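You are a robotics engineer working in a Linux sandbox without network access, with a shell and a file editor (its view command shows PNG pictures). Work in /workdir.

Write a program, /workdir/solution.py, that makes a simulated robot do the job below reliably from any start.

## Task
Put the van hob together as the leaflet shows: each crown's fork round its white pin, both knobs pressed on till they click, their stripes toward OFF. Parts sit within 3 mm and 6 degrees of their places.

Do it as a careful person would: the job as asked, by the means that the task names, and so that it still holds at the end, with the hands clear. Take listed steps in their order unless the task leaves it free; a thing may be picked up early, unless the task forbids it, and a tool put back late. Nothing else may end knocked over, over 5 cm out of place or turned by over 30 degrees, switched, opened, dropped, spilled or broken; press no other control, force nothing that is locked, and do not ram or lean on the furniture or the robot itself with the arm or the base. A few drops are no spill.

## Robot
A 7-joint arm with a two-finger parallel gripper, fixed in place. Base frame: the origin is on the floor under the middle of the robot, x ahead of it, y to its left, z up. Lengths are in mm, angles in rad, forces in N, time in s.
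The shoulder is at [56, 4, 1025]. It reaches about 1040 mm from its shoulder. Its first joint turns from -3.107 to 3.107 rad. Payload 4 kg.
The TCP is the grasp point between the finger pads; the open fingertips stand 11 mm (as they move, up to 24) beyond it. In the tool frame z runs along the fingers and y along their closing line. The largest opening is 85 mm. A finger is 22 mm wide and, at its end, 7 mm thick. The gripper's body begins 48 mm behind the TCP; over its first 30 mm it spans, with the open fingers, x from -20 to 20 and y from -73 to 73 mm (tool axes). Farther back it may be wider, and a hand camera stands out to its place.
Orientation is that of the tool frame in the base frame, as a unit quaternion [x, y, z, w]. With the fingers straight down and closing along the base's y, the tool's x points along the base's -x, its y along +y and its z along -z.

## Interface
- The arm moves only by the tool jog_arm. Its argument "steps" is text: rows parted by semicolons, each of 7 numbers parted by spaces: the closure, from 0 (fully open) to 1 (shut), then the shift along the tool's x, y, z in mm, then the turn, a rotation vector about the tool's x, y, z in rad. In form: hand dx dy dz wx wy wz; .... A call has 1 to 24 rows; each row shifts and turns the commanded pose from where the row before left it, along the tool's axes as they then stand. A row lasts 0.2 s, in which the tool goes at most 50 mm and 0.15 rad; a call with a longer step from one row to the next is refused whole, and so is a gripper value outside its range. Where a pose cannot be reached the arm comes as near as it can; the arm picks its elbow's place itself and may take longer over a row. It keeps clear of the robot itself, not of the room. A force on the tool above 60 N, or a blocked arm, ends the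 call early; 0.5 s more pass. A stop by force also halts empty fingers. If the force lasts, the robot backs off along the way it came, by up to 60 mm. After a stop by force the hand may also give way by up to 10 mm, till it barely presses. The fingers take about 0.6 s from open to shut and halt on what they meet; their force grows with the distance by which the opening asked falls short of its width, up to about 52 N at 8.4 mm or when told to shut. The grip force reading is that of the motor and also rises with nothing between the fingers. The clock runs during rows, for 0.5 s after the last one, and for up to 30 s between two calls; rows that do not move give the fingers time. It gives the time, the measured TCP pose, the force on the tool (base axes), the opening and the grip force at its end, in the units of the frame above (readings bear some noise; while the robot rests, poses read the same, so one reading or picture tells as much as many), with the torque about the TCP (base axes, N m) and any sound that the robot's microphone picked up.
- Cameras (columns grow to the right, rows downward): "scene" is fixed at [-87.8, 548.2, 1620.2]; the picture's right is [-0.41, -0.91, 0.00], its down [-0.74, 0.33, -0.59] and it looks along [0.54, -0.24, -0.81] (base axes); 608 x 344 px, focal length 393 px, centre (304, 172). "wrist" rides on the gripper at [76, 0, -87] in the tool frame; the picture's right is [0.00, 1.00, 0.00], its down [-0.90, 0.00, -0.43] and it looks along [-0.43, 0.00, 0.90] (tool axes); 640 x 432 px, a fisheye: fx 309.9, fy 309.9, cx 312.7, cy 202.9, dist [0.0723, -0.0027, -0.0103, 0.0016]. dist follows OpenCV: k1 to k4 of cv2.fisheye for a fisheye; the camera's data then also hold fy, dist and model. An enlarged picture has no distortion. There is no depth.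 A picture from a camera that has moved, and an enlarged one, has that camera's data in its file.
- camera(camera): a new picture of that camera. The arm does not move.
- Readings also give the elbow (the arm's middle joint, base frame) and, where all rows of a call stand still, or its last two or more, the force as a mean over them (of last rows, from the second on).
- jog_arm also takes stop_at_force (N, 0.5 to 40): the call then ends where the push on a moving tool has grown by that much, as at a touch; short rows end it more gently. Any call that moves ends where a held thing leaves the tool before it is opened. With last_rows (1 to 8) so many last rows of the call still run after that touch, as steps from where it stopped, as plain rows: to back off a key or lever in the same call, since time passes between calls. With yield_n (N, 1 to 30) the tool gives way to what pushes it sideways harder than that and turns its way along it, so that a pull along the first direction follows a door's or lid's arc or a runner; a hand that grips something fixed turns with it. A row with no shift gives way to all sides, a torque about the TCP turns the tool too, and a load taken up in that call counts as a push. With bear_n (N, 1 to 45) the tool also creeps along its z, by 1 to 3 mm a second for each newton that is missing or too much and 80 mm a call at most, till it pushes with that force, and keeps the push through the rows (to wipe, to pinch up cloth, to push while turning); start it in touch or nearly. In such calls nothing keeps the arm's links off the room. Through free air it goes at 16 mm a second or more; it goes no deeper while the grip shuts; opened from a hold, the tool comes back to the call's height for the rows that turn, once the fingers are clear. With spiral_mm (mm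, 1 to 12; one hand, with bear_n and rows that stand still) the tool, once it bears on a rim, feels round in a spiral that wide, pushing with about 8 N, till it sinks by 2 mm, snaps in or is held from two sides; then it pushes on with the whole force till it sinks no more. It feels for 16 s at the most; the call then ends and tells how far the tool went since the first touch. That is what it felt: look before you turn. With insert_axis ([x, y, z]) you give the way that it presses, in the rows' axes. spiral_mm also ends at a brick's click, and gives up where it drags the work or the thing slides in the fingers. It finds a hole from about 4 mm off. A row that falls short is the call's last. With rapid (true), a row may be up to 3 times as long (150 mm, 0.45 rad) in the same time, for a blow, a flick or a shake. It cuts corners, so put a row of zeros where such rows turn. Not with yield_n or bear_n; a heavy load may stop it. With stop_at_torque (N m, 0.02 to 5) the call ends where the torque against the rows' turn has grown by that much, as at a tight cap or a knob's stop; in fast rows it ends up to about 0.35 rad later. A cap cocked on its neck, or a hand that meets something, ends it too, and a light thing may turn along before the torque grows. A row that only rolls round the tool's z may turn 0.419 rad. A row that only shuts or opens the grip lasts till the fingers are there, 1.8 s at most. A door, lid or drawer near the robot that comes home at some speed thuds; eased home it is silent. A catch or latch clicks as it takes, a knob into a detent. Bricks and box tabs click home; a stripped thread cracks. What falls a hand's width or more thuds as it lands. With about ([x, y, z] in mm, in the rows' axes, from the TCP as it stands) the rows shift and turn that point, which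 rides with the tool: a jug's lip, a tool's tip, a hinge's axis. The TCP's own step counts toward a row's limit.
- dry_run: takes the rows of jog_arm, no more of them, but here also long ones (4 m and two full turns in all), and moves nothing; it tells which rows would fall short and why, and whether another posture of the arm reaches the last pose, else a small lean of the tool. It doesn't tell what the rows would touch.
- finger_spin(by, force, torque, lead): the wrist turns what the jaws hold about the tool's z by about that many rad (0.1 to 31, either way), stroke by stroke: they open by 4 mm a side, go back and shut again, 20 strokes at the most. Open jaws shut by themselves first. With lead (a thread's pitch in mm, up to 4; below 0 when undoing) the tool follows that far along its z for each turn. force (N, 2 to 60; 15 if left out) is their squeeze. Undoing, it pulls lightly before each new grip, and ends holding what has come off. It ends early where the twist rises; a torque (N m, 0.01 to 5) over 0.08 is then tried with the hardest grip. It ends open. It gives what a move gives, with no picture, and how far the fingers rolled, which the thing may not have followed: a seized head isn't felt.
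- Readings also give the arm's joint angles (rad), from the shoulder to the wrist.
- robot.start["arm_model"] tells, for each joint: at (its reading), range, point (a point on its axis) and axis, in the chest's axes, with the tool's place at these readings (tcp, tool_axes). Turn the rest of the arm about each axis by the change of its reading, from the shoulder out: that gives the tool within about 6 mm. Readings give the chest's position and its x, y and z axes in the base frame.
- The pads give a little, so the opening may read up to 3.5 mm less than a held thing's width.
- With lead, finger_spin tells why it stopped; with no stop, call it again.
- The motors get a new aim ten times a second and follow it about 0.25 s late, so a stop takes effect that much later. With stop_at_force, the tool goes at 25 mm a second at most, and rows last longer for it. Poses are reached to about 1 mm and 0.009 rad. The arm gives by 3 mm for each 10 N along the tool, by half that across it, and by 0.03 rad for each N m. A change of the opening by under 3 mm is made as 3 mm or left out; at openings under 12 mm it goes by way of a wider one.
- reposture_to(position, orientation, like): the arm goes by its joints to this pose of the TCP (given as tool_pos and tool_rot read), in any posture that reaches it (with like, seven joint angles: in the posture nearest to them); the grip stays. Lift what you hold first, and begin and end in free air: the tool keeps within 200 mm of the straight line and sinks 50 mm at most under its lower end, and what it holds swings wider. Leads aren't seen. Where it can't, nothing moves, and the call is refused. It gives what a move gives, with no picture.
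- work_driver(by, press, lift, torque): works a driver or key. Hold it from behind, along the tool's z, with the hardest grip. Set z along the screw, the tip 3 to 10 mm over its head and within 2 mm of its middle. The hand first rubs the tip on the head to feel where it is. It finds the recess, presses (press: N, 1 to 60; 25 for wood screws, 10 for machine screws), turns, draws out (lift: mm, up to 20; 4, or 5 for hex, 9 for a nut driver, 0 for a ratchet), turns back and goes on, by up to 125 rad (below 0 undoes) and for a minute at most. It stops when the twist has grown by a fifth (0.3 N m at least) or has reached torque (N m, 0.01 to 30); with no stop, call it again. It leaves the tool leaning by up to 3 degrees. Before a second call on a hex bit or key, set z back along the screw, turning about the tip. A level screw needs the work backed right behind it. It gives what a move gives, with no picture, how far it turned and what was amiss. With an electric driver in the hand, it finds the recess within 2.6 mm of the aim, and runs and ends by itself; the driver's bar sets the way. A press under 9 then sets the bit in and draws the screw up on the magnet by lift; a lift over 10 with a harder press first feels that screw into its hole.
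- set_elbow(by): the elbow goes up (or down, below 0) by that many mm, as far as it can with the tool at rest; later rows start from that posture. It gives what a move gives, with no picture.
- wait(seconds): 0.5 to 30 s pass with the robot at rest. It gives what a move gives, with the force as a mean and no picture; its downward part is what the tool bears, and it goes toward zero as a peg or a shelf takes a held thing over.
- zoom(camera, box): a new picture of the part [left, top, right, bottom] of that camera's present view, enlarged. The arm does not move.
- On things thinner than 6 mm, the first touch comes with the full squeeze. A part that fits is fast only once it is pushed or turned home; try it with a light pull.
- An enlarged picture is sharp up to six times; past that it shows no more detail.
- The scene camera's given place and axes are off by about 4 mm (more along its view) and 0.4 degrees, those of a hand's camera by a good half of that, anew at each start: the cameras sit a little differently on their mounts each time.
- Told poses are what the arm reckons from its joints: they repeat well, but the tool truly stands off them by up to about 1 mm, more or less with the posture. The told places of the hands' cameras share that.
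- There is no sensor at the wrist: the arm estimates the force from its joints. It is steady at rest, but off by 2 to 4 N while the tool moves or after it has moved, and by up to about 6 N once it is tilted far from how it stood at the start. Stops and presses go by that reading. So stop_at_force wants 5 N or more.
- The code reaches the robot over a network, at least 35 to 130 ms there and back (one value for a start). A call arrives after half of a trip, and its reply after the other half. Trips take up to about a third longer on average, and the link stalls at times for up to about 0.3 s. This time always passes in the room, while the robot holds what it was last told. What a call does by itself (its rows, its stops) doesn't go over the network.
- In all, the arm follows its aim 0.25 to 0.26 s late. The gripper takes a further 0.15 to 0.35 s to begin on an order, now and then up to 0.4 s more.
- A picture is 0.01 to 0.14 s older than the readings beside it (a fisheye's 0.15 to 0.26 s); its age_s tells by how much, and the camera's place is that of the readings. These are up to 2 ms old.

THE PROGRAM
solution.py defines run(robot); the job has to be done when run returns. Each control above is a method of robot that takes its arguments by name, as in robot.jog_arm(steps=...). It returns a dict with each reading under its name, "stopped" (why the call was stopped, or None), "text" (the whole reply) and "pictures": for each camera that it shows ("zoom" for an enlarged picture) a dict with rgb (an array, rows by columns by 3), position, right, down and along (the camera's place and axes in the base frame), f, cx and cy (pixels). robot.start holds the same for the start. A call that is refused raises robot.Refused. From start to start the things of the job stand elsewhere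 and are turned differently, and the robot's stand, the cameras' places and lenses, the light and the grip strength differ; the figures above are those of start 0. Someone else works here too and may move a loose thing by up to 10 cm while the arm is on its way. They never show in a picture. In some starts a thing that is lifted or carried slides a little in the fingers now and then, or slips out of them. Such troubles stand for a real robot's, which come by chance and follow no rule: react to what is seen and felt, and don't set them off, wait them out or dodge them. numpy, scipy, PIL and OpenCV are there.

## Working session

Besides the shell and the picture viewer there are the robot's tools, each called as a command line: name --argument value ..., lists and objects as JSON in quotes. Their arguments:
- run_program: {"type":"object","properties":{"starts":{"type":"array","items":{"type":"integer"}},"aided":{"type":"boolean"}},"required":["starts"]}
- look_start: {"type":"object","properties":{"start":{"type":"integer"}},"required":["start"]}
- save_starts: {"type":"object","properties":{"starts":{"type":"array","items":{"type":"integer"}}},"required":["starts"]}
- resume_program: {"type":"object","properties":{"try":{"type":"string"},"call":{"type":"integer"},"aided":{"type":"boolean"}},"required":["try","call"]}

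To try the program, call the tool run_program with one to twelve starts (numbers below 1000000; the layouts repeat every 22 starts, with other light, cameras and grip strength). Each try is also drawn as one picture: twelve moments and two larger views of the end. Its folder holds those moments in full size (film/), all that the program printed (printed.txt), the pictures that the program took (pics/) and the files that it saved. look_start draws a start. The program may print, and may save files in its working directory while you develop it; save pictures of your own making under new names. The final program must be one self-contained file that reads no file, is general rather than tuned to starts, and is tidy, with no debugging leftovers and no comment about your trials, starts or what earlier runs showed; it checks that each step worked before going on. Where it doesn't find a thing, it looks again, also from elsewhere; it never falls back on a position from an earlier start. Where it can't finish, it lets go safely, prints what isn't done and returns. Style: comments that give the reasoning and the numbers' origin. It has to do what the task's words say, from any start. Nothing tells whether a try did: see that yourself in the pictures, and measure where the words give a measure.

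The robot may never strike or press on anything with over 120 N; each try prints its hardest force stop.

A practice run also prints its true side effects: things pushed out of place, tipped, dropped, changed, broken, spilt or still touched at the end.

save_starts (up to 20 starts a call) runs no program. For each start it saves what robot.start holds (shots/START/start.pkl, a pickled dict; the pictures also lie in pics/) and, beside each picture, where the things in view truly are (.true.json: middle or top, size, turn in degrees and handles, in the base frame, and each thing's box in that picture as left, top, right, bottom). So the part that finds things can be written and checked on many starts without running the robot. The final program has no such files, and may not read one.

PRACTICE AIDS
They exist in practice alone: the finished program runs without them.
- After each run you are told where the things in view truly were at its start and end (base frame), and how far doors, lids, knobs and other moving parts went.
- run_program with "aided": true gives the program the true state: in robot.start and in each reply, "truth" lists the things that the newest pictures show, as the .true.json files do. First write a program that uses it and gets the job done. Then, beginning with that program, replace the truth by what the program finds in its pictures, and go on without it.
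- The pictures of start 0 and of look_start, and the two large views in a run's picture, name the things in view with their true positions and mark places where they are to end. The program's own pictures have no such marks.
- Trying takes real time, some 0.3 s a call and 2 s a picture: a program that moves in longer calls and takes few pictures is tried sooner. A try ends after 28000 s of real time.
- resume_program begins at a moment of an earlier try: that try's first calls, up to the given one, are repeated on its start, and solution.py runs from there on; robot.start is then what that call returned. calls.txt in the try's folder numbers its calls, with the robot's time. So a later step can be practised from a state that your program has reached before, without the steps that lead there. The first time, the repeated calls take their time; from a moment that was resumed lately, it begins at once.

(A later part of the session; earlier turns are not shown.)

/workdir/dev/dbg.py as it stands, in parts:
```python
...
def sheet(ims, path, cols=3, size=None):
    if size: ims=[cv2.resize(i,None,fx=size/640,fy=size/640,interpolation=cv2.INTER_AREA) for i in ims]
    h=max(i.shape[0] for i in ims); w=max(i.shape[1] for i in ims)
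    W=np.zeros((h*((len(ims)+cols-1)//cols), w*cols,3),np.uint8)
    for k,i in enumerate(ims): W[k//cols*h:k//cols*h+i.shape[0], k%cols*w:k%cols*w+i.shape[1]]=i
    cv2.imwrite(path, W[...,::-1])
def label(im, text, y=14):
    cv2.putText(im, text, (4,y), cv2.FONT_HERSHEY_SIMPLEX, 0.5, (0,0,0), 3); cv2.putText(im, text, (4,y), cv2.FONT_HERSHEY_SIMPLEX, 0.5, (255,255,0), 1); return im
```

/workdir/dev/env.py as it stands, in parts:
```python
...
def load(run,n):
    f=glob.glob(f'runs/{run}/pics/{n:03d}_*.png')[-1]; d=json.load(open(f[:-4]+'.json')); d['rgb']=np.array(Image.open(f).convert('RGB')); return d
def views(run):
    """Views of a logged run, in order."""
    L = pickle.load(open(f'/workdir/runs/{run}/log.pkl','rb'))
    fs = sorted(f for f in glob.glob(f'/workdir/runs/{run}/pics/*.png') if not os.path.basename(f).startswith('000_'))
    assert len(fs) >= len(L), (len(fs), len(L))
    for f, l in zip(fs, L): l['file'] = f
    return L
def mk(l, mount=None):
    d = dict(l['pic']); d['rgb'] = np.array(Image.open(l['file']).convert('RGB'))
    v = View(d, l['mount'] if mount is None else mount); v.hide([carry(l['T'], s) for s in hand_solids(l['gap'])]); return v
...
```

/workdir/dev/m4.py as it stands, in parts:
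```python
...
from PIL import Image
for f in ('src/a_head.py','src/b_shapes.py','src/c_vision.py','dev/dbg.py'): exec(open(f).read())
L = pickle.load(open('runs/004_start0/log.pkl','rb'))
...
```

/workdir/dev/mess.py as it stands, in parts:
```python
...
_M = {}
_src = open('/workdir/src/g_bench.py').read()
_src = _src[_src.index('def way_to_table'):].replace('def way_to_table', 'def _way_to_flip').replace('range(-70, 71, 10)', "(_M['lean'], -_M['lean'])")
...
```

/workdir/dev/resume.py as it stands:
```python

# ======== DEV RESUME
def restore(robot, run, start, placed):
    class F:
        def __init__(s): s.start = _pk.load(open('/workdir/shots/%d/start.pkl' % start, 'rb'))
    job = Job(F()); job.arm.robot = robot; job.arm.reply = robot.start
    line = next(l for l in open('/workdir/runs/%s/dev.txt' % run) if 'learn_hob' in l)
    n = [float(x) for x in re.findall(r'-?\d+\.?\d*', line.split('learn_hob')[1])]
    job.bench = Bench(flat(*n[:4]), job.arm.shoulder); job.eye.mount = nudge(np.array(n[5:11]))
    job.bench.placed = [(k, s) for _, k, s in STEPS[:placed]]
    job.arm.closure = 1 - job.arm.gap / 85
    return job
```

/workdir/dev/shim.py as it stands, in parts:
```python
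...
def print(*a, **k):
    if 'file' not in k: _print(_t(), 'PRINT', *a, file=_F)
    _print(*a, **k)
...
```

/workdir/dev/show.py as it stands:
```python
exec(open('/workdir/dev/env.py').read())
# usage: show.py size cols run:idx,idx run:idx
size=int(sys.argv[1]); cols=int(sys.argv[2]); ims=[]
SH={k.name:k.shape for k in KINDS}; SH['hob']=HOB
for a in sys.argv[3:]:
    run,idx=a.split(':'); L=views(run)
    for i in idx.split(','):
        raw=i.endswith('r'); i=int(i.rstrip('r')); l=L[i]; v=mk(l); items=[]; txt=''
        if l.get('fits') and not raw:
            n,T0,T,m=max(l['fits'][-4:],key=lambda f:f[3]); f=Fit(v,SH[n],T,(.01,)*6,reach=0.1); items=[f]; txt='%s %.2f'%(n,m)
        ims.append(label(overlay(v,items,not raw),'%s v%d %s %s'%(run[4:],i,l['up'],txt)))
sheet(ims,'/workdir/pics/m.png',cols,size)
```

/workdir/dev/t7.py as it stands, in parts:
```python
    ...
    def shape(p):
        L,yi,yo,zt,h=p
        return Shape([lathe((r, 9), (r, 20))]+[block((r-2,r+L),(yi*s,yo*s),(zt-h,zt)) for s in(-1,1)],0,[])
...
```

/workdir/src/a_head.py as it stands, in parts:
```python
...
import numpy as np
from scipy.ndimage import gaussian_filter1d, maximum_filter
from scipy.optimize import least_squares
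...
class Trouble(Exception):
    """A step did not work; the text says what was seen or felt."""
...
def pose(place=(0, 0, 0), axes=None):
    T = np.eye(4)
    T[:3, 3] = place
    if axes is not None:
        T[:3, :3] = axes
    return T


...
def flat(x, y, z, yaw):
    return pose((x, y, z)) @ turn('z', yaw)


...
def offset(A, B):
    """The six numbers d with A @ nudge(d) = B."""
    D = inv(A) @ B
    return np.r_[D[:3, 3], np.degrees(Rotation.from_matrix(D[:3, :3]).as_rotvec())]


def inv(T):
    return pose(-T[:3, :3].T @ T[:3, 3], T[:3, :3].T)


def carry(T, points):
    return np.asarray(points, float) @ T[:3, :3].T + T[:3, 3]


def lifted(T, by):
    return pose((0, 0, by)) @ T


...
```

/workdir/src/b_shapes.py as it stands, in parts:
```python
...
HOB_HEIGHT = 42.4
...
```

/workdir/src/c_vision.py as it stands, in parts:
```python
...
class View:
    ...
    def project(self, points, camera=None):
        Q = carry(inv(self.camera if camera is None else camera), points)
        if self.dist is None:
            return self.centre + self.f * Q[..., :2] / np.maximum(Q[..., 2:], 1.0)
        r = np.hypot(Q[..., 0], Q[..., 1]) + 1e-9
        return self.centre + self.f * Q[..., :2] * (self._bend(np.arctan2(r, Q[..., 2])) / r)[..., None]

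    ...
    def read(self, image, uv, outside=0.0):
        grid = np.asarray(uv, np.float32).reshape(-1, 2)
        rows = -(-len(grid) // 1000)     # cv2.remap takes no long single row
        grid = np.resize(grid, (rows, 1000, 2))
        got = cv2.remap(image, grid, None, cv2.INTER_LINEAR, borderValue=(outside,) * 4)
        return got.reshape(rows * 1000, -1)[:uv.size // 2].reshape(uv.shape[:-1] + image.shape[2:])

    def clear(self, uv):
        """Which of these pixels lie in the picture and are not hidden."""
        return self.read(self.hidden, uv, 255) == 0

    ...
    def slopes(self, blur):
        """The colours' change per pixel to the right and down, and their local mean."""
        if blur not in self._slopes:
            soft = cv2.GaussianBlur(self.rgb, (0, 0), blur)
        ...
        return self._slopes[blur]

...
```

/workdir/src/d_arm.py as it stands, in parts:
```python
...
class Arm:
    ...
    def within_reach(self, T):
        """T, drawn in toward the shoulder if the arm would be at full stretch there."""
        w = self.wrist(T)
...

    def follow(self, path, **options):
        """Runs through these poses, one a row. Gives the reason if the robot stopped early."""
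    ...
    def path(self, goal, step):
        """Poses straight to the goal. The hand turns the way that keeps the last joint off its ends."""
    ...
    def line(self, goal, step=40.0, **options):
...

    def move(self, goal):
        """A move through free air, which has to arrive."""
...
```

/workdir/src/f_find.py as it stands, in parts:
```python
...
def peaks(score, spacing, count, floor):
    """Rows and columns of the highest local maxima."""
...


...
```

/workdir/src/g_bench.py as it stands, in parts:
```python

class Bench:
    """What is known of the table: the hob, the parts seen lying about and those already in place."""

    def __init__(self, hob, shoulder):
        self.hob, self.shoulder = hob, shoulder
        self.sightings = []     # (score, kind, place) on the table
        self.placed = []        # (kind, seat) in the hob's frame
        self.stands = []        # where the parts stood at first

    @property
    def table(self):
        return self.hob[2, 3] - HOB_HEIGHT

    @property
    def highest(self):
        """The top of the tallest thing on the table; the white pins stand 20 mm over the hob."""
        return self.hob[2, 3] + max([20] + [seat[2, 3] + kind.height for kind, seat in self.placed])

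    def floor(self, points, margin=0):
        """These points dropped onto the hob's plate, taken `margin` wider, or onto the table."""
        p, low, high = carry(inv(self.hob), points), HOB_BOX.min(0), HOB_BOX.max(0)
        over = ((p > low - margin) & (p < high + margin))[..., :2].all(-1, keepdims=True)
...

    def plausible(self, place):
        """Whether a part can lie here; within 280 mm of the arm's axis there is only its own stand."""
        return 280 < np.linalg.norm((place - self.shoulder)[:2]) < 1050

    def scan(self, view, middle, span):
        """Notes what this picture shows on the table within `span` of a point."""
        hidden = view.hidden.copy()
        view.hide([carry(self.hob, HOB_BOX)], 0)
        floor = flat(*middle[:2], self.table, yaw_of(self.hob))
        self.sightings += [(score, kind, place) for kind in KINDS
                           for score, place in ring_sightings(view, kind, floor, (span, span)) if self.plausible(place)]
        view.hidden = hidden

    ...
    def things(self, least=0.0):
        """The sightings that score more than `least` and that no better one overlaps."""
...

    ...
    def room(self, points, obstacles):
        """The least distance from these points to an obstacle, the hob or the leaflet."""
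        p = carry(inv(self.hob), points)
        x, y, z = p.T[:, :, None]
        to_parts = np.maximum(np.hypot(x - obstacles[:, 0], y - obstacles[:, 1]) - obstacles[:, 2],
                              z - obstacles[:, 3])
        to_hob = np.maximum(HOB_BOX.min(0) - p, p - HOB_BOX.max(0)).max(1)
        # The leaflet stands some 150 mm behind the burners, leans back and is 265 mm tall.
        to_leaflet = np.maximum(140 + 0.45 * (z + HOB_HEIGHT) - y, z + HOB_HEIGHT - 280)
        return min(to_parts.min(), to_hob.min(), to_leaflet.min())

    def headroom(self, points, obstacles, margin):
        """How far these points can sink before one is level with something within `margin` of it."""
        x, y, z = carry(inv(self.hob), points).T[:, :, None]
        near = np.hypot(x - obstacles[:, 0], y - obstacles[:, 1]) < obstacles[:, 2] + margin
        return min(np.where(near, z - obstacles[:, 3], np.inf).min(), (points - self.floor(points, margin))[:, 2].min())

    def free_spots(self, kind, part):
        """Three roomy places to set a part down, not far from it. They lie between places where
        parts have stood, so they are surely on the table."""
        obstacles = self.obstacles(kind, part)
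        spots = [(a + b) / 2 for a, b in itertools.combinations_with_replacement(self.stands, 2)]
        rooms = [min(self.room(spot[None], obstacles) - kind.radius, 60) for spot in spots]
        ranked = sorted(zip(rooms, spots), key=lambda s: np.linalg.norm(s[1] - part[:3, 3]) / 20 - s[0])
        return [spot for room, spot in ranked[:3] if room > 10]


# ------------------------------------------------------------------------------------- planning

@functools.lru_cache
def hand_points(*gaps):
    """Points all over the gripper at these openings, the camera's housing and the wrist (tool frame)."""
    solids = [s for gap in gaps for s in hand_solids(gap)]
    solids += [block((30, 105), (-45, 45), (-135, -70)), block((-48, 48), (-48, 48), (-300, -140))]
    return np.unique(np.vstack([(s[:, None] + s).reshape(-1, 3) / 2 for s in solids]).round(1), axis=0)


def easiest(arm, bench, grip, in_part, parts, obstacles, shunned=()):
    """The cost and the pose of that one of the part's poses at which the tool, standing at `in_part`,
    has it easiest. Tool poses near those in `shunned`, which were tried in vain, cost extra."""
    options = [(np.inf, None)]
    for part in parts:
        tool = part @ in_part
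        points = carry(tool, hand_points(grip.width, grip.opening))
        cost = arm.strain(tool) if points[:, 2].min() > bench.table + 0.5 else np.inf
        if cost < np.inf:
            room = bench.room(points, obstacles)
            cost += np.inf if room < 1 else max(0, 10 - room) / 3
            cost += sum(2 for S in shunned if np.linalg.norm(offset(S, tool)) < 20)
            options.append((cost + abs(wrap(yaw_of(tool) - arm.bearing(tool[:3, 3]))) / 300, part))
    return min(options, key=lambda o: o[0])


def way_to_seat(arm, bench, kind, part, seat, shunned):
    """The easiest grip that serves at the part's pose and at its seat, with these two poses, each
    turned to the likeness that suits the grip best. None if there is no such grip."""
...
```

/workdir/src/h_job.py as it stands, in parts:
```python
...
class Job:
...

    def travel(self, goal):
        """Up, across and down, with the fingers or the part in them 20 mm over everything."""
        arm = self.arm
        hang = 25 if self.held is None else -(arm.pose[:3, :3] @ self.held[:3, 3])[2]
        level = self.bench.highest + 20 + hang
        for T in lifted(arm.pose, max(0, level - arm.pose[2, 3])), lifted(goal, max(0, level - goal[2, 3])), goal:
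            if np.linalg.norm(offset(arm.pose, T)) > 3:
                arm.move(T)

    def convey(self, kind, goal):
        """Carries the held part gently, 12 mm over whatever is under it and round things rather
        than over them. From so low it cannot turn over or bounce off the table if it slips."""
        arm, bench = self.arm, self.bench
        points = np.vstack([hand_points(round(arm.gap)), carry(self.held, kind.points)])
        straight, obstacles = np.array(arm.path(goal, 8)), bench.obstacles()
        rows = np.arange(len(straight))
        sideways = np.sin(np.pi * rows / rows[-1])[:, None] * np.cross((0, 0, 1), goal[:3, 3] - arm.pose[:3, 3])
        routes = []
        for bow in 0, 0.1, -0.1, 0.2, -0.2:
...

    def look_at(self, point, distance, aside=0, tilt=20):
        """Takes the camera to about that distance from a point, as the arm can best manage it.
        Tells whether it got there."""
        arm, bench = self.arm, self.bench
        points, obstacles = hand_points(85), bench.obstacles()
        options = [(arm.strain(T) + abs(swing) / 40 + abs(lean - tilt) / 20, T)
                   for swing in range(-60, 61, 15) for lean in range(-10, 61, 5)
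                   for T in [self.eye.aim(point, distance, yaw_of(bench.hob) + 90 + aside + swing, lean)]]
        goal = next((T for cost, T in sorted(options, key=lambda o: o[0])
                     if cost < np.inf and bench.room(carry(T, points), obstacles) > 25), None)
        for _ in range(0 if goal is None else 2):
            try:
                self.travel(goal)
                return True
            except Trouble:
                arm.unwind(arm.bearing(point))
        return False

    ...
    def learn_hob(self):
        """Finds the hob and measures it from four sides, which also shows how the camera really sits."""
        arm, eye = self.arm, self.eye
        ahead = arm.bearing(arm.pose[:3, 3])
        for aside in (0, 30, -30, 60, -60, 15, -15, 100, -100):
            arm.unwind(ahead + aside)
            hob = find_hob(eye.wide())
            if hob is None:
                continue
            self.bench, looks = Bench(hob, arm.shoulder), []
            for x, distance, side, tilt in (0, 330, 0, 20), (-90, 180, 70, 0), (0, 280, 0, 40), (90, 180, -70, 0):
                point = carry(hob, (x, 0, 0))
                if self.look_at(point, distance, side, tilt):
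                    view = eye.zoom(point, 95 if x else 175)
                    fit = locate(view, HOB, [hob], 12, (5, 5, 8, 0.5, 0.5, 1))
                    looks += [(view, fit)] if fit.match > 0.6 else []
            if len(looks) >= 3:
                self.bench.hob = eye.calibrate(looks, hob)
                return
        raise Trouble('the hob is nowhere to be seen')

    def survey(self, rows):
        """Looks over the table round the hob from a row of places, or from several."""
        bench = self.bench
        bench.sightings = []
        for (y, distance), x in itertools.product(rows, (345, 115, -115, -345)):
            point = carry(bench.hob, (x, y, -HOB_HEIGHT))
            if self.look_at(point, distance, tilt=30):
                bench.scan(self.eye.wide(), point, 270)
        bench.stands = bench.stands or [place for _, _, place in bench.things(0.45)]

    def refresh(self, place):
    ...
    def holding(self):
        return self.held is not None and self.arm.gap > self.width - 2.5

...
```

```bash
cd /workdir && grep -v -E "see_seat|lower|press|^ *[0-9.]+ PRINT|see_held|back_off" runs/013_start6/dev.txt | cut -c1-170 | head -70
```

```text
  28.3 learn_hob (587.3 245.8 782.4 y-45.2 l0.1) mount [ 1.13 -2.22 -2.58  0.04 -0.13  0.4 ]
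  43.4 survey small lid:0.72(540,34) large lid:0.70(350,401) knob:0.62(794,-85) large crown:0.59(678,-45) knob:0.56(227,391) pan support:0.53(870,31) small crown:0.51(281
  55.4 rest_fit large crown v10 at (678,-45,740)  -> (679.3 -45.4 740.9 y-146.3 l0.0)
  55.4 way_to_seat heading 165 tilt 10 twist 0 width 52 j7 0.5
  72.2 take m0.90 d[-0.37  0.06 -0.34  0.11 -0.14 -0.04] gap 52.1 grip 25
  93.0 convey at [519.9 307.5 841.2]
 119.2 rest_fit small crown v16 at (281,352,740)  -> (280.8 352.0 741.0 y30.3 l0.0)
 119.2 #### MESS flip small crown 110
 134.5 TROUBLE in take the fingers closed to 34.4 mm, which is not the small crown
 140.3    call jog_arm  | out of reach, approached as far as the arm can: row 2 (row 2: joint 6 at its end (1 is at the shoulder); short by 3.0 mm and 0.0 rad) F [-0.8, 3
 151.6 rest_fit large lid v19 at (349,402,740)  -> (349.6 401.8 739.8 y0.0 l0.0)
 151.6 way_to_seat heading 0 tilt 15 twist 0 width 56 j7 1.7
 169.0 take m0.76 d[ 0.33  0.05  0.19 -0.02  0.05 -0.  ] gap 55.5 grip 24
 173.8 #### MESS path large lid dropped at [447.23 353.05 798.33]
 185.1 convey at [353.1 397.7 778.4]
 190.3 set_down (349.4 402.1 740.0 y120.0 l0.0)
 226.4 rest_fit small lid v27 at (540,34,740)  -> (541.3 34.6 740.0 y-0.0 l0.0)
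 226.4 way_to_seat heading 0 tilt 15 twist 0 width 44 j7 1.8
 242.5 take m0.87 d[0.09 0.28 0.04 0.02 0.03 0.08] gap 43.1 grip 21
 248.7 #### MESS path small lid dropped at [635.68 161.29 814.52]
 262.0 convey at [539.5  29.7 780.4]
 267.0 set_down (541.0 34.8 740.0 y75.1 l0.1)
 308.5 rest_fit pan support v35 at (871,33,740)  -> (872.1 32.7 739.6 y3.0 l0.0)
 308.5 way_to_seat heading 0 tilt 20 twist 0 width 4 j7 0.0
 324.9 take m0.94 d[ 0.04 -0.08 -0.03 -0.16  0.02  0.03] gap 4.0 grip 38
 335.9 #### MESS path pan support dropped at [604.19 302.45 815.24]
 357.8 convey at [828.3  30.9 813.1]
 363.1 set_down (872.1 32.6 739.6 y3.0 l0.2)
 405.8 rest_fit pan support v43 at (463,589,740)  -> (463.0 589.7 739.8 y46.6 l0.1)
 405.8 way_to_seat heading 0 tilt 15 twist 0 width 4 j7 -0.2
 421.4 take m0.86 d[-0.09  0.11 -0.23 -0.04  0.14 -0.05] gap 4.0 grip 39
 445.0    call jog_arm  | heard: thud, thud F [-0.1, 1.3, -2.9] gap 4.0 at [636.5, 178.1, 862.6]
 446.0 convey at [637.4 176.9 864. ]
 446.0 #### MESS seat pan support dropped at [678.35 175.7  802.45]
 472.9 convey at [434.  560.3 814.6]
 478.1 set_down (462.8 589.7 739.6 y46.6 l0.1)
 523.8 rest_fit knob v51 at (794,-85,740)  -> (793.8 -85.2 739.9 y-175.5 l0.2)
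 523.8 way_to_seat heading 180 tilt 10 twist 0 width 12 j7 0.2
 541.7 take m0.91 d[-0.15  0.19  0.33  0.01  0.05  0.01] gap 12.1 grip 42
 552.6 #### MESS path knob dropped at [555.19 139.01 805.61]
 573.3 convey at [789.7 -84.8 793.5]
 578.5 set_down (794.0 -85.4 740.2 y-175.5 l0.3)
 619.1 rest_fit knob v59 at (227,391,740)  -> (227.9 392.5 739.7 y-3.5 l0.3)
 619.1 way_to_seat heading 0 tilt 0 twist 0 width 12 j7 -1.2
 636.6 take m0.93 d[ 0.01 -0.41  0.87 -0.1  -0.04 -0.09] gap 12.1 grip 42
 648.2 #### MESS path knob dropped at [504.08 178.44 808.27]
 669.9 convey at [228.6 393.4 791.7]
 675.1 set_down (227.9 392.1 740.5 y-3.6 l0.2)
```

View /workdir/runs/013_start6/film.png

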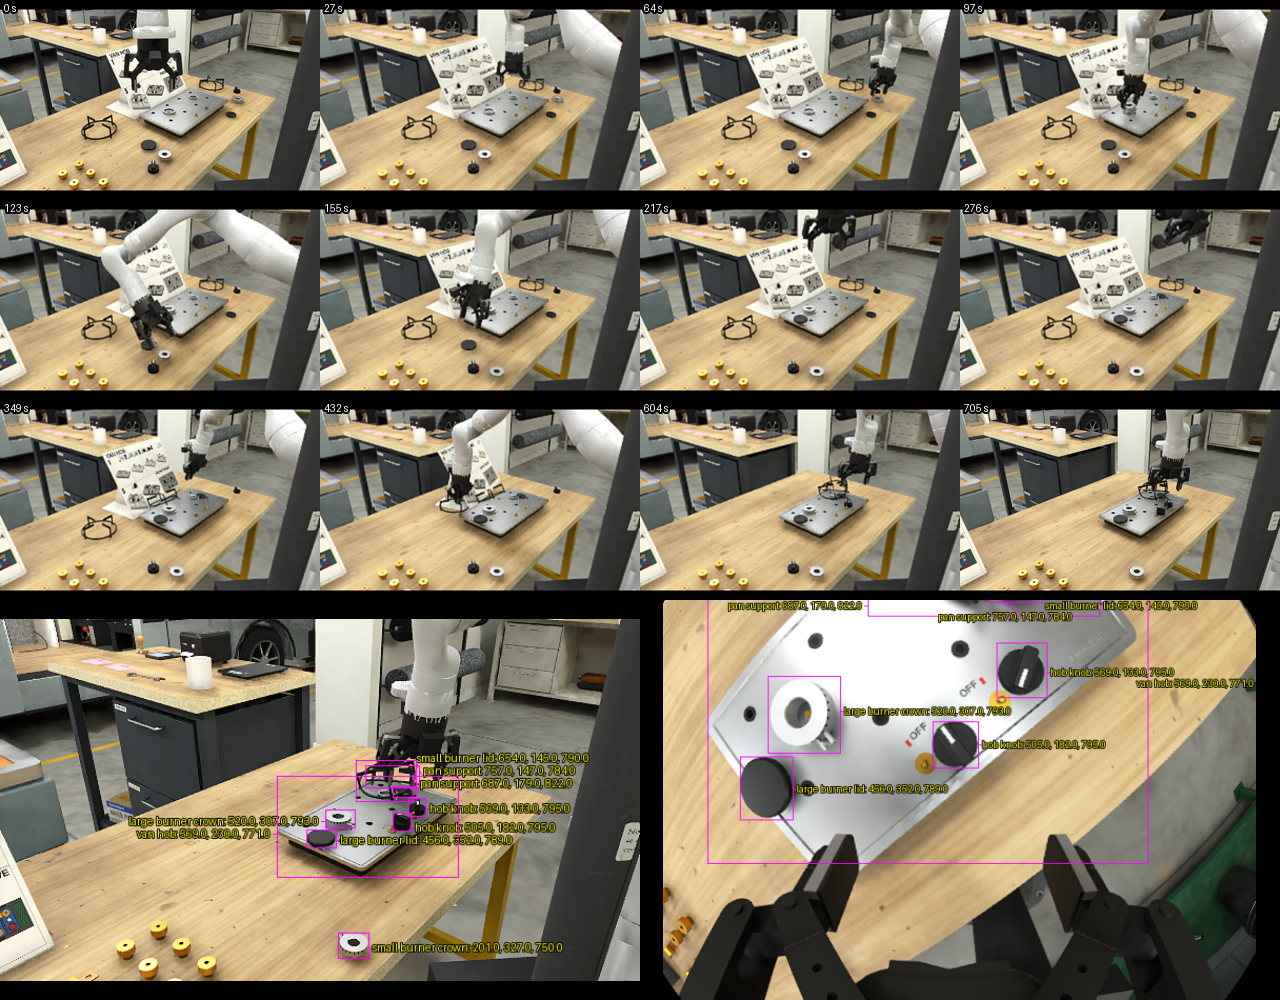

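```bash
cd /workdir && cat > dev/t10.py <<'EOF'
exec(open('/workdir/dev/env.py').read())
seen={}
for d in sorted(glob.glob('runs/013_start*'))+sorted(glob.glob('runs/012_start*')):
    L=pickle.load(open(d+'/log.pkl','rb')); line=next(l for l in open(d+'/dev.txt') if 'learn_hob' in l)
    n=[float(x) for x in re.findall(r'-?\d+\.?\d*', line.split('learn_hob')[1])]; hob=flat(*n[:4]); got={}
    for l in L[:11]:
        for t in l['truth'] or []: got.setdefault((t['name'],round(t['centre'][0]/30),round(t['centre'][1]/30)),t)
    out=[]
    for t in got.values():
        if 'leaflet' in t['name'] or 'support' in t['name']:
            p=carry(inv(hob),t['centre']); out.append('%s (%d,%d) %s'%(t['name'][-7:],p[0],p[1], (t['size'],t['yaw']) if 'leaf' in t['name'] else ''))
    print(d[5:], ' | '.join(out))
print([t for t in got.values() if 'leaf' in t['name']])
EOF
python3 dev/t10.py; python3 dev/show.py 640 2 013_start6:0r,5r,8r,42r
```

```text
013_start1 support (-296,-55)  | support (343,91)  | leaflet (-23,260) ([420.0, 193.0, 265.0], -39.0)
013_start11 support (-354,108)  | support (361,155)  | leaflet (26,307) ([420.0, 193.0, 265.0], -47.0)
013_start13 support (-300,28)  | support (334,94)  | leaflet (-90,280) ([420.0, 193.0, 265.0], -40.0)
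013_start14 support (-384,37)  | support (333,124)  | leaflet (-60,251) ([420.0, 193.0, 265.0], -49.0)
013_start17 support (-347,88)  | support (294,113)  | leaflet (-22,268) ([420.0, 193.0, 265.0], -44.0)
013_start2 support (-329,108)  | support (287,10)  | leaflet (125,228) ([420.0, 193.0, 265.0], -41.0)
013_start4 support (-292,57)  | support (288,71)  | leaflet (-100,271) ([420.0, 193.0, 265.0], -48.0)
013_start6 support (-333,154)  | support (350,53)  | leaflet (25,222) ([420.0, 193.0, 265.0], -41.0)
013_start7 support (-345,30)  | support (314,139)  | leaflet (-30,255) ([420.0, 193.0, 265.0], -35.0)
013_start9 support (-380,51)  | support (340,-32)  | leaflet (14,256) ([420.0, 193.0, 265.0], -38.0)
012_start0 support (-356,15)  | support (309,8)  | leaflet (-76,263) ([420.0, 193.0, 265.0], -41.0)
012_start3 support (-319,71)  | support (302,42)  | leaflet (-88,305) ([420.0, 193.0, 265.0], -42.0)
[{'name': 'hob leaflet', 'centre': [740.0, 597.0, 873.0], 'size': [420.0, 193.0, 265.0], 'yaw': -42.0, 'tilt': 0, 'foot_top_z': [740.0, 1005.0]}]
```

View /workdir/pics/m.png

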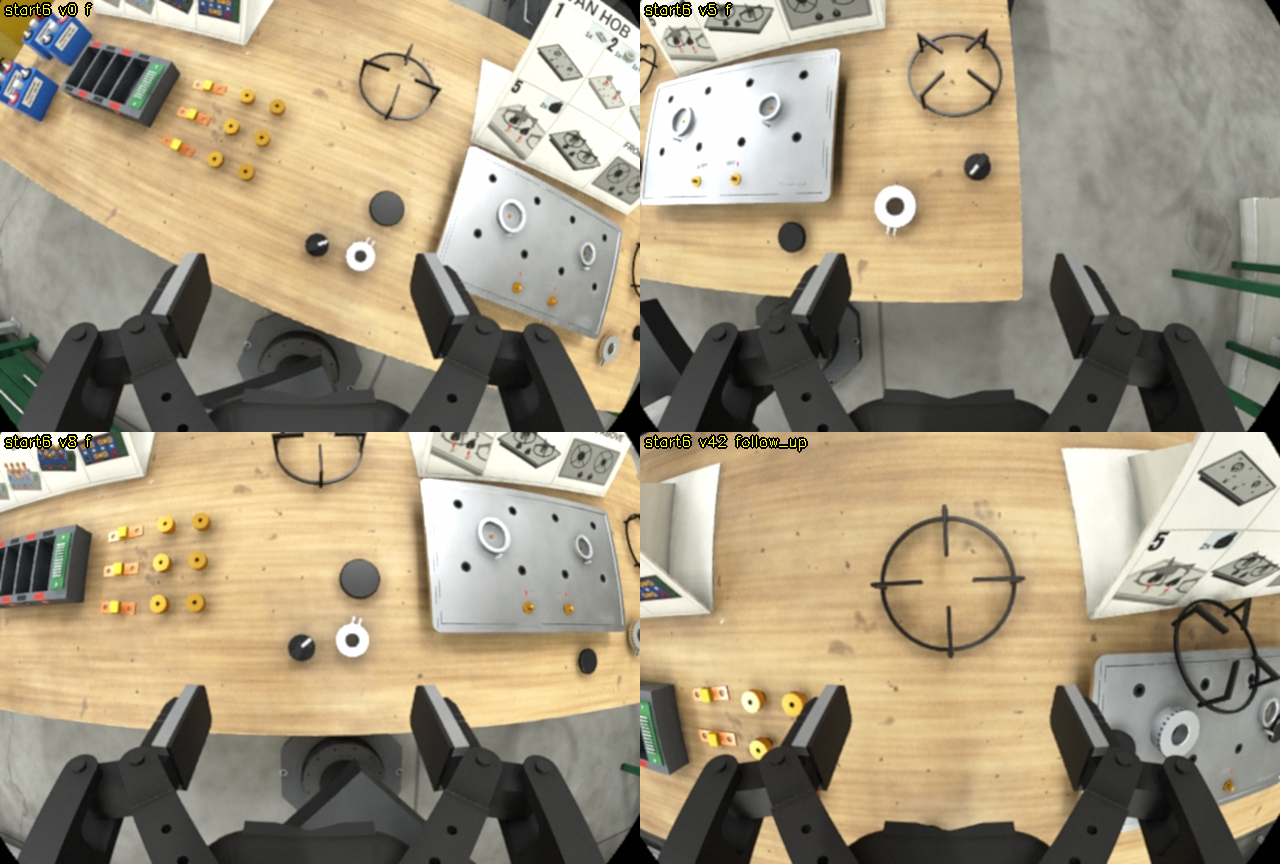

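```bash
cd /workdir && cat > dev/t11.py <<'EOF'
exec(open('/workdir/dev/env.py').read())
ims=[]
xs,ys=np.meshgrid(np.arange(-700,700,5.),np.arange(-450,400,5.))
for d in sorted(glob.glob('runs/013_start*'))+sorted(glob.glob('runs/009_start*')):
    L=views(d[5:]); line=next(l for l in open(d+'/dev.txt') if 'learn_hob' in l)
    n=[float(x) for x in re.findall(r'-?\d+\.?\d*', line.split('learn_hob')[1])]; hob=flat(*n[:4])
    P=carry(hob,np.dstack([xs,ys,np.full(xs.shape,-HOB_HEIGHT)])); acc=np.zeros(xs.shape); out=[]
    for l in [l for l in L[:12] if l['pic'].get('dist') is not None][1:6]:
        v=mk(l); uv=v.project(P); c=v.read(v.slopes(1.0)[2],uv); ch=(c[...,0]-c[...,2])/(c[...,0]+c[...,2]+20); ok=v.clear(uv)
        ring=ok&(abs(xs)<290)&(ys>-220)&(ys<50)&((abs(xs)>230)|(ys<-160)); plate=ok&(abs(xs)<150)&(ys>-90)&(ys<40); floor=ok&(ys<-380)&(c.sum(-1)>150)
        out.append('%s|%.2f|%.2f'%(np.percentile(ch[ring],[20,50]).round(2), np.median(ch[plate]) if plate.any() else 9, np.percentile(ch[floor],90) if floor.any() else 9))
        acc=np.maximum(acc,ch*ok)
    print(d[5:],' '.join(out))
    ims.append(label(cv2.applyColorMap(np.clip(acc[::-1]/0.4*255,0,255).astype(np.uint8),cv2.COLORMAP_JET)[...,::-1].copy(),d[5:]))
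sheet(ims,'pics/m.png',5)
EOF
python3 dev/t11.py
```

```text
013_start1 [0.24 0.25]|0.03|0.06 [0.25 0.26]|0.03|0.10 [0.25 0.26]|0.02|0.10 [0.22 0.26]|0.06|0.09 [0.24 0.26]|0.00|0.10
013_start11 [0.13 0.24]|0.01|0.07 [0.23 0.25]|0.03|0.10 [0.23 0.25]|0.01|0.09 [0.21 0.24]|0.05|0.09 [0.22 0.25]|0.00|0.09
013_start13 [0.22 0.23]|0.01|0.03 [0.22 0.24]|0.01|0.08 [0.23 0.24]|0.01|0.08 [0.21 0.24]|0.03|0.07 [0.23 0.23]|-0.01|0.03
013_start14 [0.16 0.19]|-0.04|-0.00 [0.17 0.2 ]|-0.04|0.02 [0.19 0.21]|-0.04|0.02 [0.17 0.21]|-0.01|0.01 [0.18 0.19]|-0.04|9.00
013_start17 [0.22 0.23]|0.02|0.06 [0.23 0.24]|0.02|0.07 [0.24 0.25]|0.02|0.07 [0.22 0.25]|0.03|0.07 [0.21 0.23]|0.01|0.06
013_start2 [0.19 0.29]|0.06|0.11 [0.26 0.28]|0.05|0.12 [0.29 0.3 ]|0.05|0.12 [0.26 0.3 ]|0.08|0.12 [0.23 0.27]|0.05|0.11
013_start4 [0.19 0.28]|0.04|0.07 [0.25 0.28]|0.05|0.12 [0.28 0.3 ]|0.05|0.12 [0.24 0.3 ]|0.07|0.12 [0.25 0.27]|0.03|0.08
013_start6 [0.18 0.21]|-0.00|-0.01 [0.2  0.22]|-0.01|0.04 [0.2  0.22]|-0.00|0.04 [0.18 0.22]|0.00|0.04 [0.2  0.21]|-0.00|0.03
013_start7 [0.27 0.29]|0.03|0.12 [0.27 0.3 ]|0.06|0.14 [0.28 0.3 ]|0.05|0.14 [0.26 0.3 ]|0.09|0.13 [0.27 0.3 ]|0.02|0.13
013_start9 [0.23 0.28]|0.05|0.07 [0.27 0.29]|0.06|0.13 [0.27 0.29]|0.05|0.13 [0.25 0.29]|0.08|0.13 [0.21 0.26]|0.00|0.13
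009_start10 [0.16 0.28]|0.05|0.10 [0.25 0.28]|0.03|0.12 [0.26 0.28]|0.05|0.12 [0.23 0.27]|0.08|0.11 [0.19 0.27]|0.03|0.12
009_start12 [0.23 0.24]|0.01|0.02 [0.23 0.25]|0.01|0.07 [0.24 0.25]|0.01|0.07 [0.23 0.25]|0.03|0.07 [0.24 0.24]|0.01|0.05
009_start13 [0.22 0.23]|0.01|0.03 [0.22 0.24]|0.01|0.08 [0.23 0.24]|0.01|0.08 [0.21 0.24]|0.04|0.07 [0.23 0.24]|-0.01|0.04
009_start14 [0.15 0.19]|-0.04|0.00 [0.17 0.2 ]|-0.04|0.02 [0.19 0.21]|-0.01|0.02 [0.18 0.22]|-0.01|0.01 [0.18 0.2 ]|-0.04|9.00
009_start15 [0.23 0.24]|0.00|0.06 [0.23 0.24]|0.01|0.07 [0.23 0.25]|0.00|0.07 [0.21 0.25]|0.03|0.06 [0.24 0.24]|0.00|0.07
009_start16 [0.23 0.25]|0.03|0.09 [0.23 0.25]|0.03|0.10 [0.25 0.27]|0.02|0.10 [0.22 0.27]|0.03|0.10 [0.21 0.25]|0.03|0.10
009_start17 [0.21 0.23]|0.01|0.06 [0.23 0.24]|0.02|0.07 [0.24 0.25]|0.01|0.07 [0.22 0.25]|0.03|0.07 [0.22 0.23]|0.02|0.06
009_start18 [0.22 0.24]|-0.01|0.07 [0.23 0.25]|0.01|0.10 [0.23 0.25]|0.00|0.10 [0.22 0.25]|0.05|0.09 [0.23 0.24]|-0.02|0.07
009_start19 [0.22 0.26]|0.03|0.11 [0.24 0.27]|0.05|0.12 [0.25 0.27]|0.01|0.12 [0.24 0.27]|0.07|0.11 [0.25 0.28]|0.07|0.11
009_start5 [0.23 0.28]|0.04|0.07 [0.26 0.29]|0.04|0.10 [0.27 0.29]|0.03|0.10 [0.25 0.28]|0.07|0.10 [0.17 0.29]|0.02|0.09
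009_start8 [0.23 0.27]|0.02|0.09 [0.25 0.28]|0.02|0.12 [0.26 0.28]|0.03|0.12 [0.24 0.28]|0.07|0.11 [0.26 0.27]|0.02|0.12
```

View /workdir/pics/m.png

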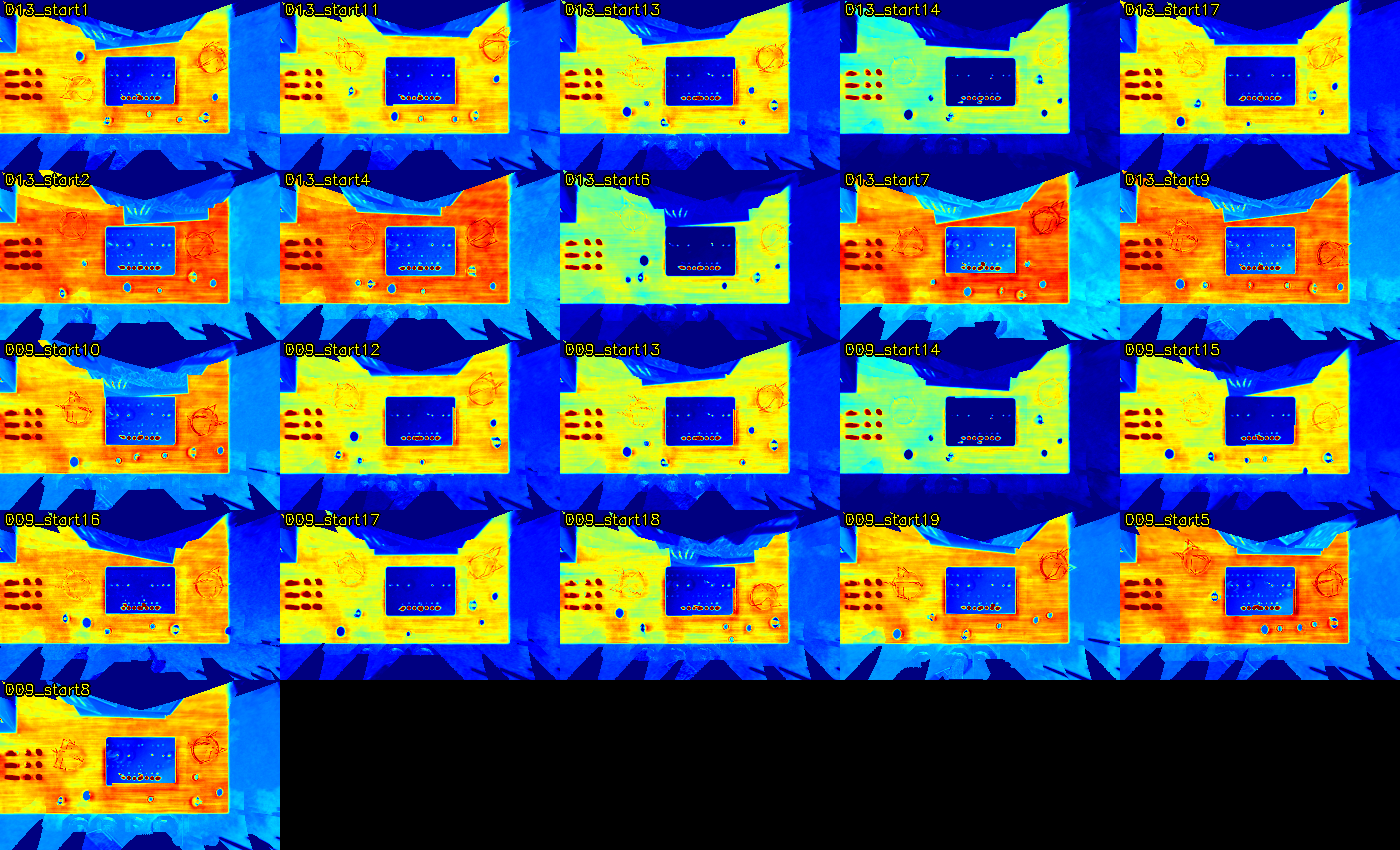

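```bash
cd /workdir && python3 - <<'EOF'
def sub(f, a, b, n=1):
    s = open(f).read(); assert s.count(a) == n, (f, a, s.count(a)); open(f, 'w').write(s.replace(a, b))
def between(f, a, b, new):
    s = open(f).read(); i = s.index(a); j = s.index(b, i); open(f, 'w').write(s[:i] + new + s[j:])
sub('src/a_head.py', "import gaussian_filter1d, maximum_filter", "import distance_transform_edt, gaussian_filter1d, map_coordinates, maximum_filter")
f='src/g_bench.py'
between(f, "class Bench:", "    @property\n    def table", '''class Bench:
    """What is known of the table: its top, the hob, the parts lying about and those already in place."""

    # A grid of 5 mm on the table, in the hob's frame.
    PLAN = np.dstack(np.meshgrid(np.arange(-700, 700, 5), np.arange(-450, 400, 5), -HOB_HEIGHT))

    def __init__(self, hob):
        self.hob = hob
        self.sightings = []     # (score, kind, place) on the table
        self.placed = []        # (kind, seat) in the hob's frame
        self.warmth = np.zeros(self.PLAN.shape[:2])
        self.wood = np.zeros(self.PLAN.shape[:2])

''')
between(f, "    def plausible", "    def scan", '''    def map_wood(self, view):
        """Adds to the map of the bare table top. The wood is redder than it is blue by 0.12 more
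        than floor, steel and paper are, whatever the camera's colour cast."""
        uv = view.project(carry(self.hob, self.PLAN))
        red, _, blue = np.moveaxis(view.read(view.slopes(1.0)[2], uv), -1, 0)
        self.warmth = np.maximum(self.warmth, (red - blue) / (red + blue + 20) * view.clear(uv))
        around = (np.abs(self.PLAN[..., :2] + (0, 75)) < (300, 150)).all(-1)    # the hob covers half of this
        wood = self.warmth > np.percentile(self.warmth[around], 80) - 0.09
        wood = distance_transform_edt(distance_transform_edt(~wood) < 8) >= 8   # gaps the size of parts close
        self.wood = 5 * (distance_transform_edt(wood) - distance_transform_edt(~wood))

    def inland(self, points):
        """How far these points lie inside the bare table top; below 0 outside it."""
        cells = (carry(inv(self.hob), points) - self.PLAN[0, 0]) / 5
        return map_coordinates(self.wood, np.atleast_2d(cells).T[[1, 0]], order=1, mode='nearest')

    def plausible(self, place):
        """Whether there is table or hob at this place for a part to lie on."""
        return self.inland(place)[0] > -25 or self.floor(place, 25)[2] > self.table + 20

''')
sub(f, '''        hidden = view.hidden.copy()
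''', '''        self.map_wood(view)
        hidden = view.hidden.copy()
''')
between(f, "        # The leaflet stands some", "    def headroom", '''        # Beside the leaflet the wood shows, or the table ends.
        to_leaflet = np.max([self.before_leaflet(p), p[:, 2] + HOB_HEIGHT - 280, self.inland(points), p[:, 0] - 360], 0)
        return min(to_parts.min(), to_hob.min(), to_leaflet.min())

    @staticmethod
    def before_leaflet(p):
        """How far points in the hob's frame surely lie in front of the leaflet. That is 265 mm tall,
        leans back, and may stand with its foot against the back of the hob."""
        return 90 + 0.45 * (p[:, 2] + HOB_HEIGHT) - p[:, 1]

''')
between(f, "    def free_spots", "# -----", '''    def free_spots(self, kind, part):
        """Up to four roomy places to set a part down, beside or before the hob and not far from it."""
        plan, room = self.PLAN, np.minimum(self.wood, 90)
        for x, y, radius, _ in self.obstacles(kind, part):
            room = np.minimum(room, np.hypot(plan[..., 0] - x, plan[..., 1] - y) - radius)
        room[(np.abs(plan[..., 0]) > 380) | (plan[..., 1] > 0)] = 0
        spots = carry(self.hob, plan)
        worth = (room + 50 - np.linalg.norm(spots - part[:3, 3], axis=-1) / 20) * (room > kind.radius + 15)
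        return list(spots[peaks(worth, 25, 4, 0)])

    def route(self, straight, points):
        """The way to carry a part, in place of a straight row of tool poses: 12 mm over whatever is
        under it, in front of the leaflet, and bowed round things rather than over them. From so low a
        part that slips cannot turn over or bounce off the table. `points` outline hand and part."""
        def forward(T):
            p = carry(inv(self.hob) @ T, points)
            p[:, 2] -= p[:, 2].min() + HOB_HEIGHT
            return pose(self.hob[:3, 1] * min(self.before_leaflet(p).min() - 10, 0)) @ T

        def bridge(A, B):
            return list(np.linspace(A, B, int(np.linalg.norm(B - A) / 8) + 2))

        start, goal, obstacles, routes = straight[0], straight[-1], self.obstacles(), []
        sideways = np.outer(np.sin(np.linspace(0, np.pi, len(straight))), np.cross((0, 0, 1), (goal - start)[:3, 3]))
        for bow in 0, 0.1, -0.1, 0.2, -0.2:
            route = [forward(pose(bow * shift) @ T) for shift, T in zip(sideways, straight)]
            route = np.array(bridge(start, route[0])[:-1] + route[1:-1] + bridge(route[-1], goal)[1:])
            least = np.array([T[2, 3] + 12 - self.headroom(carry(T, points), obstacles, 10) for T in route])
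            least[[0, -1]] = np.maximum(least[[0, -1]], (start[2, 3], goal[2, 3]))
            rows = np.arange(len(route))
            route[:, 2, 3] = (least - 12 * np.abs(rows - rows[:, None])).max(1)     # it climbs in good time
            over = route[:, :3, 3]
            fall = (over - self.floor(over))[:, 2] + [0 if self.plausible(p) else 700 for p in over]
            routes.append((fall.mean() + 20 * abs(bow), list(route)))
        return min(routes, key=lambda r: r[0])[1]


''')
f='src/h_job.py'
between(f, "    def travel", "    def look_at", '''    def travel(self, goal):
        """Up, across and down, with the empty fingers, 25 mm long, 20 mm over everything."""
        arm, level = self.arm, self.bench.highest + 45
        for T in lifted(arm.pose, max(0, level - arm.pose[2, 3])), lifted(goal, max(0, level - goal[2, 3])), goal:
            if np.linalg.norm(offset(arm.pose, T)) > 3:
                arm.move(T)

    def convey(self, kind, goal):
        """Carries the held part there, low and gently."""
        arm = self.arm
        points = np.vstack([hand_points(round(arm.gap)), carry(self.held, kind.points)])
        route = [arm.within_reach(T) for T in self.bench.route([arm.pose] + arm.path(goal, 8), points)]
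        stopped = arm.line(route[0], step=10) or arm.follow(route[1:], stop_at_force=15)
        if stopped:
            raise Trouble('the arm stopped: ' + stopped)
        arm.move(goal)

''')
sub(f, "Bench(hob, arm.shoulder), []", "Bench(hob), []")
sub(f, "        bench.stands = bench.stands or [place for _, _, place in bench.things(0.45)]\n", "")
sub(f, "self.arm.gap > self.width - 2.5", "abs(self.arm.gap - self.width) < 2.5")
sub('dev/resume.py', ", job.arm.shoulder)", ")")
EOF
cat dev/t8.py
```

```text
exec(open('/workdir/dev/env.py').read())
import time, collections
HB={0:(587,318),1:(587,319),2:(658,248),3:(587,318),4:(552,283),5:(552,283),6:(587,248),7:(658,319),8:(623,283),9:(623,283),10:(658,248),11:(623,283),12:(552,283),13:(552,283),14:(587,319),15:(552,354),16:(623,354),17:(552,354),18:(552,354),19:(623,354)}
rng=np.random.default_rng(int(sys.argv[1]) if len(sys.argv)>1 else 0); tot=collections.Counter(); bad=collections.Counter(); rough=collections.Counter()
for i in range(20):
    r=Fake(i); a=Arm(r); th={}
    for f in glob.glob(f'shots/{i}/pics/*.true.json'):
        for t in json.load(open(f))['things']: th[(t['name'],tuple(t['centre']))]=t
    H=flat(*HB[i],783,-45)
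    for rep in range(12):
      b=Bench(H); parts=[(NAMES[t['name']],true_pose(t)) for t in th.values() if t['name'] in NAMES]
      for name,kind,seat in STEPS:
        j=[n for n,(k,P) in enumerate(parts) if k is kind][0]; P0=parts.pop(j)[1]; P=P0
        def rad(k): return k.rings[0][0]+(4 if k is SUPPORT else 0)
        for _ in range(100 if rep else 0):
            an=rng.uniform(0,6.283); Q=pose((*(rng.uniform(40,100)*np.array([np.cos(an),np.sin(an)])),0))@P0@turn('z',rng.uniform(-180,180) if rep%2 else 0)
            pts=carry(inv(H)@Q,np.vstack(kind.shape.solids))
            if np.maximum(HOB_BOX.min(0)-pts,pts-HOB_BOX.max(0))[:,:2].max(1).min()<3 or pts[:,1].max()>140 or pts[:,1].min()<-300: continue
            if any(np.linalg.norm(carry(inv(H),R[:3,3])[:2]-pts[:,:2],axis=1).min()<k.radius+3 or np.linalg.norm(R[:3,3]-Q[:3,3])<rad(k)+rad(kind) for k,R in parts): continue
            P=Q; break
        b.sightings=[(0.6,k,R[:3,3]) for k,R in parts]; tot[kind.name]+=1
        try:
            g,P2,S=choose_grip(a,b,kind,P,H@seat,[])
            if g.cost>=3: rough[kind.name]+=1
        except Trouble as e:
            bad[kind.name]+=1; print(i,rep,name,'hobframe',carry(inv(H),P[:3,3])[:2].round(),'yaw',round(yaw_of(inv(H)@P)),'radial',round(np.linalg.norm(P[:2,3]-(60,0))))
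        b.placed.append((kind,seat))
print(tot,bad,rough)
```

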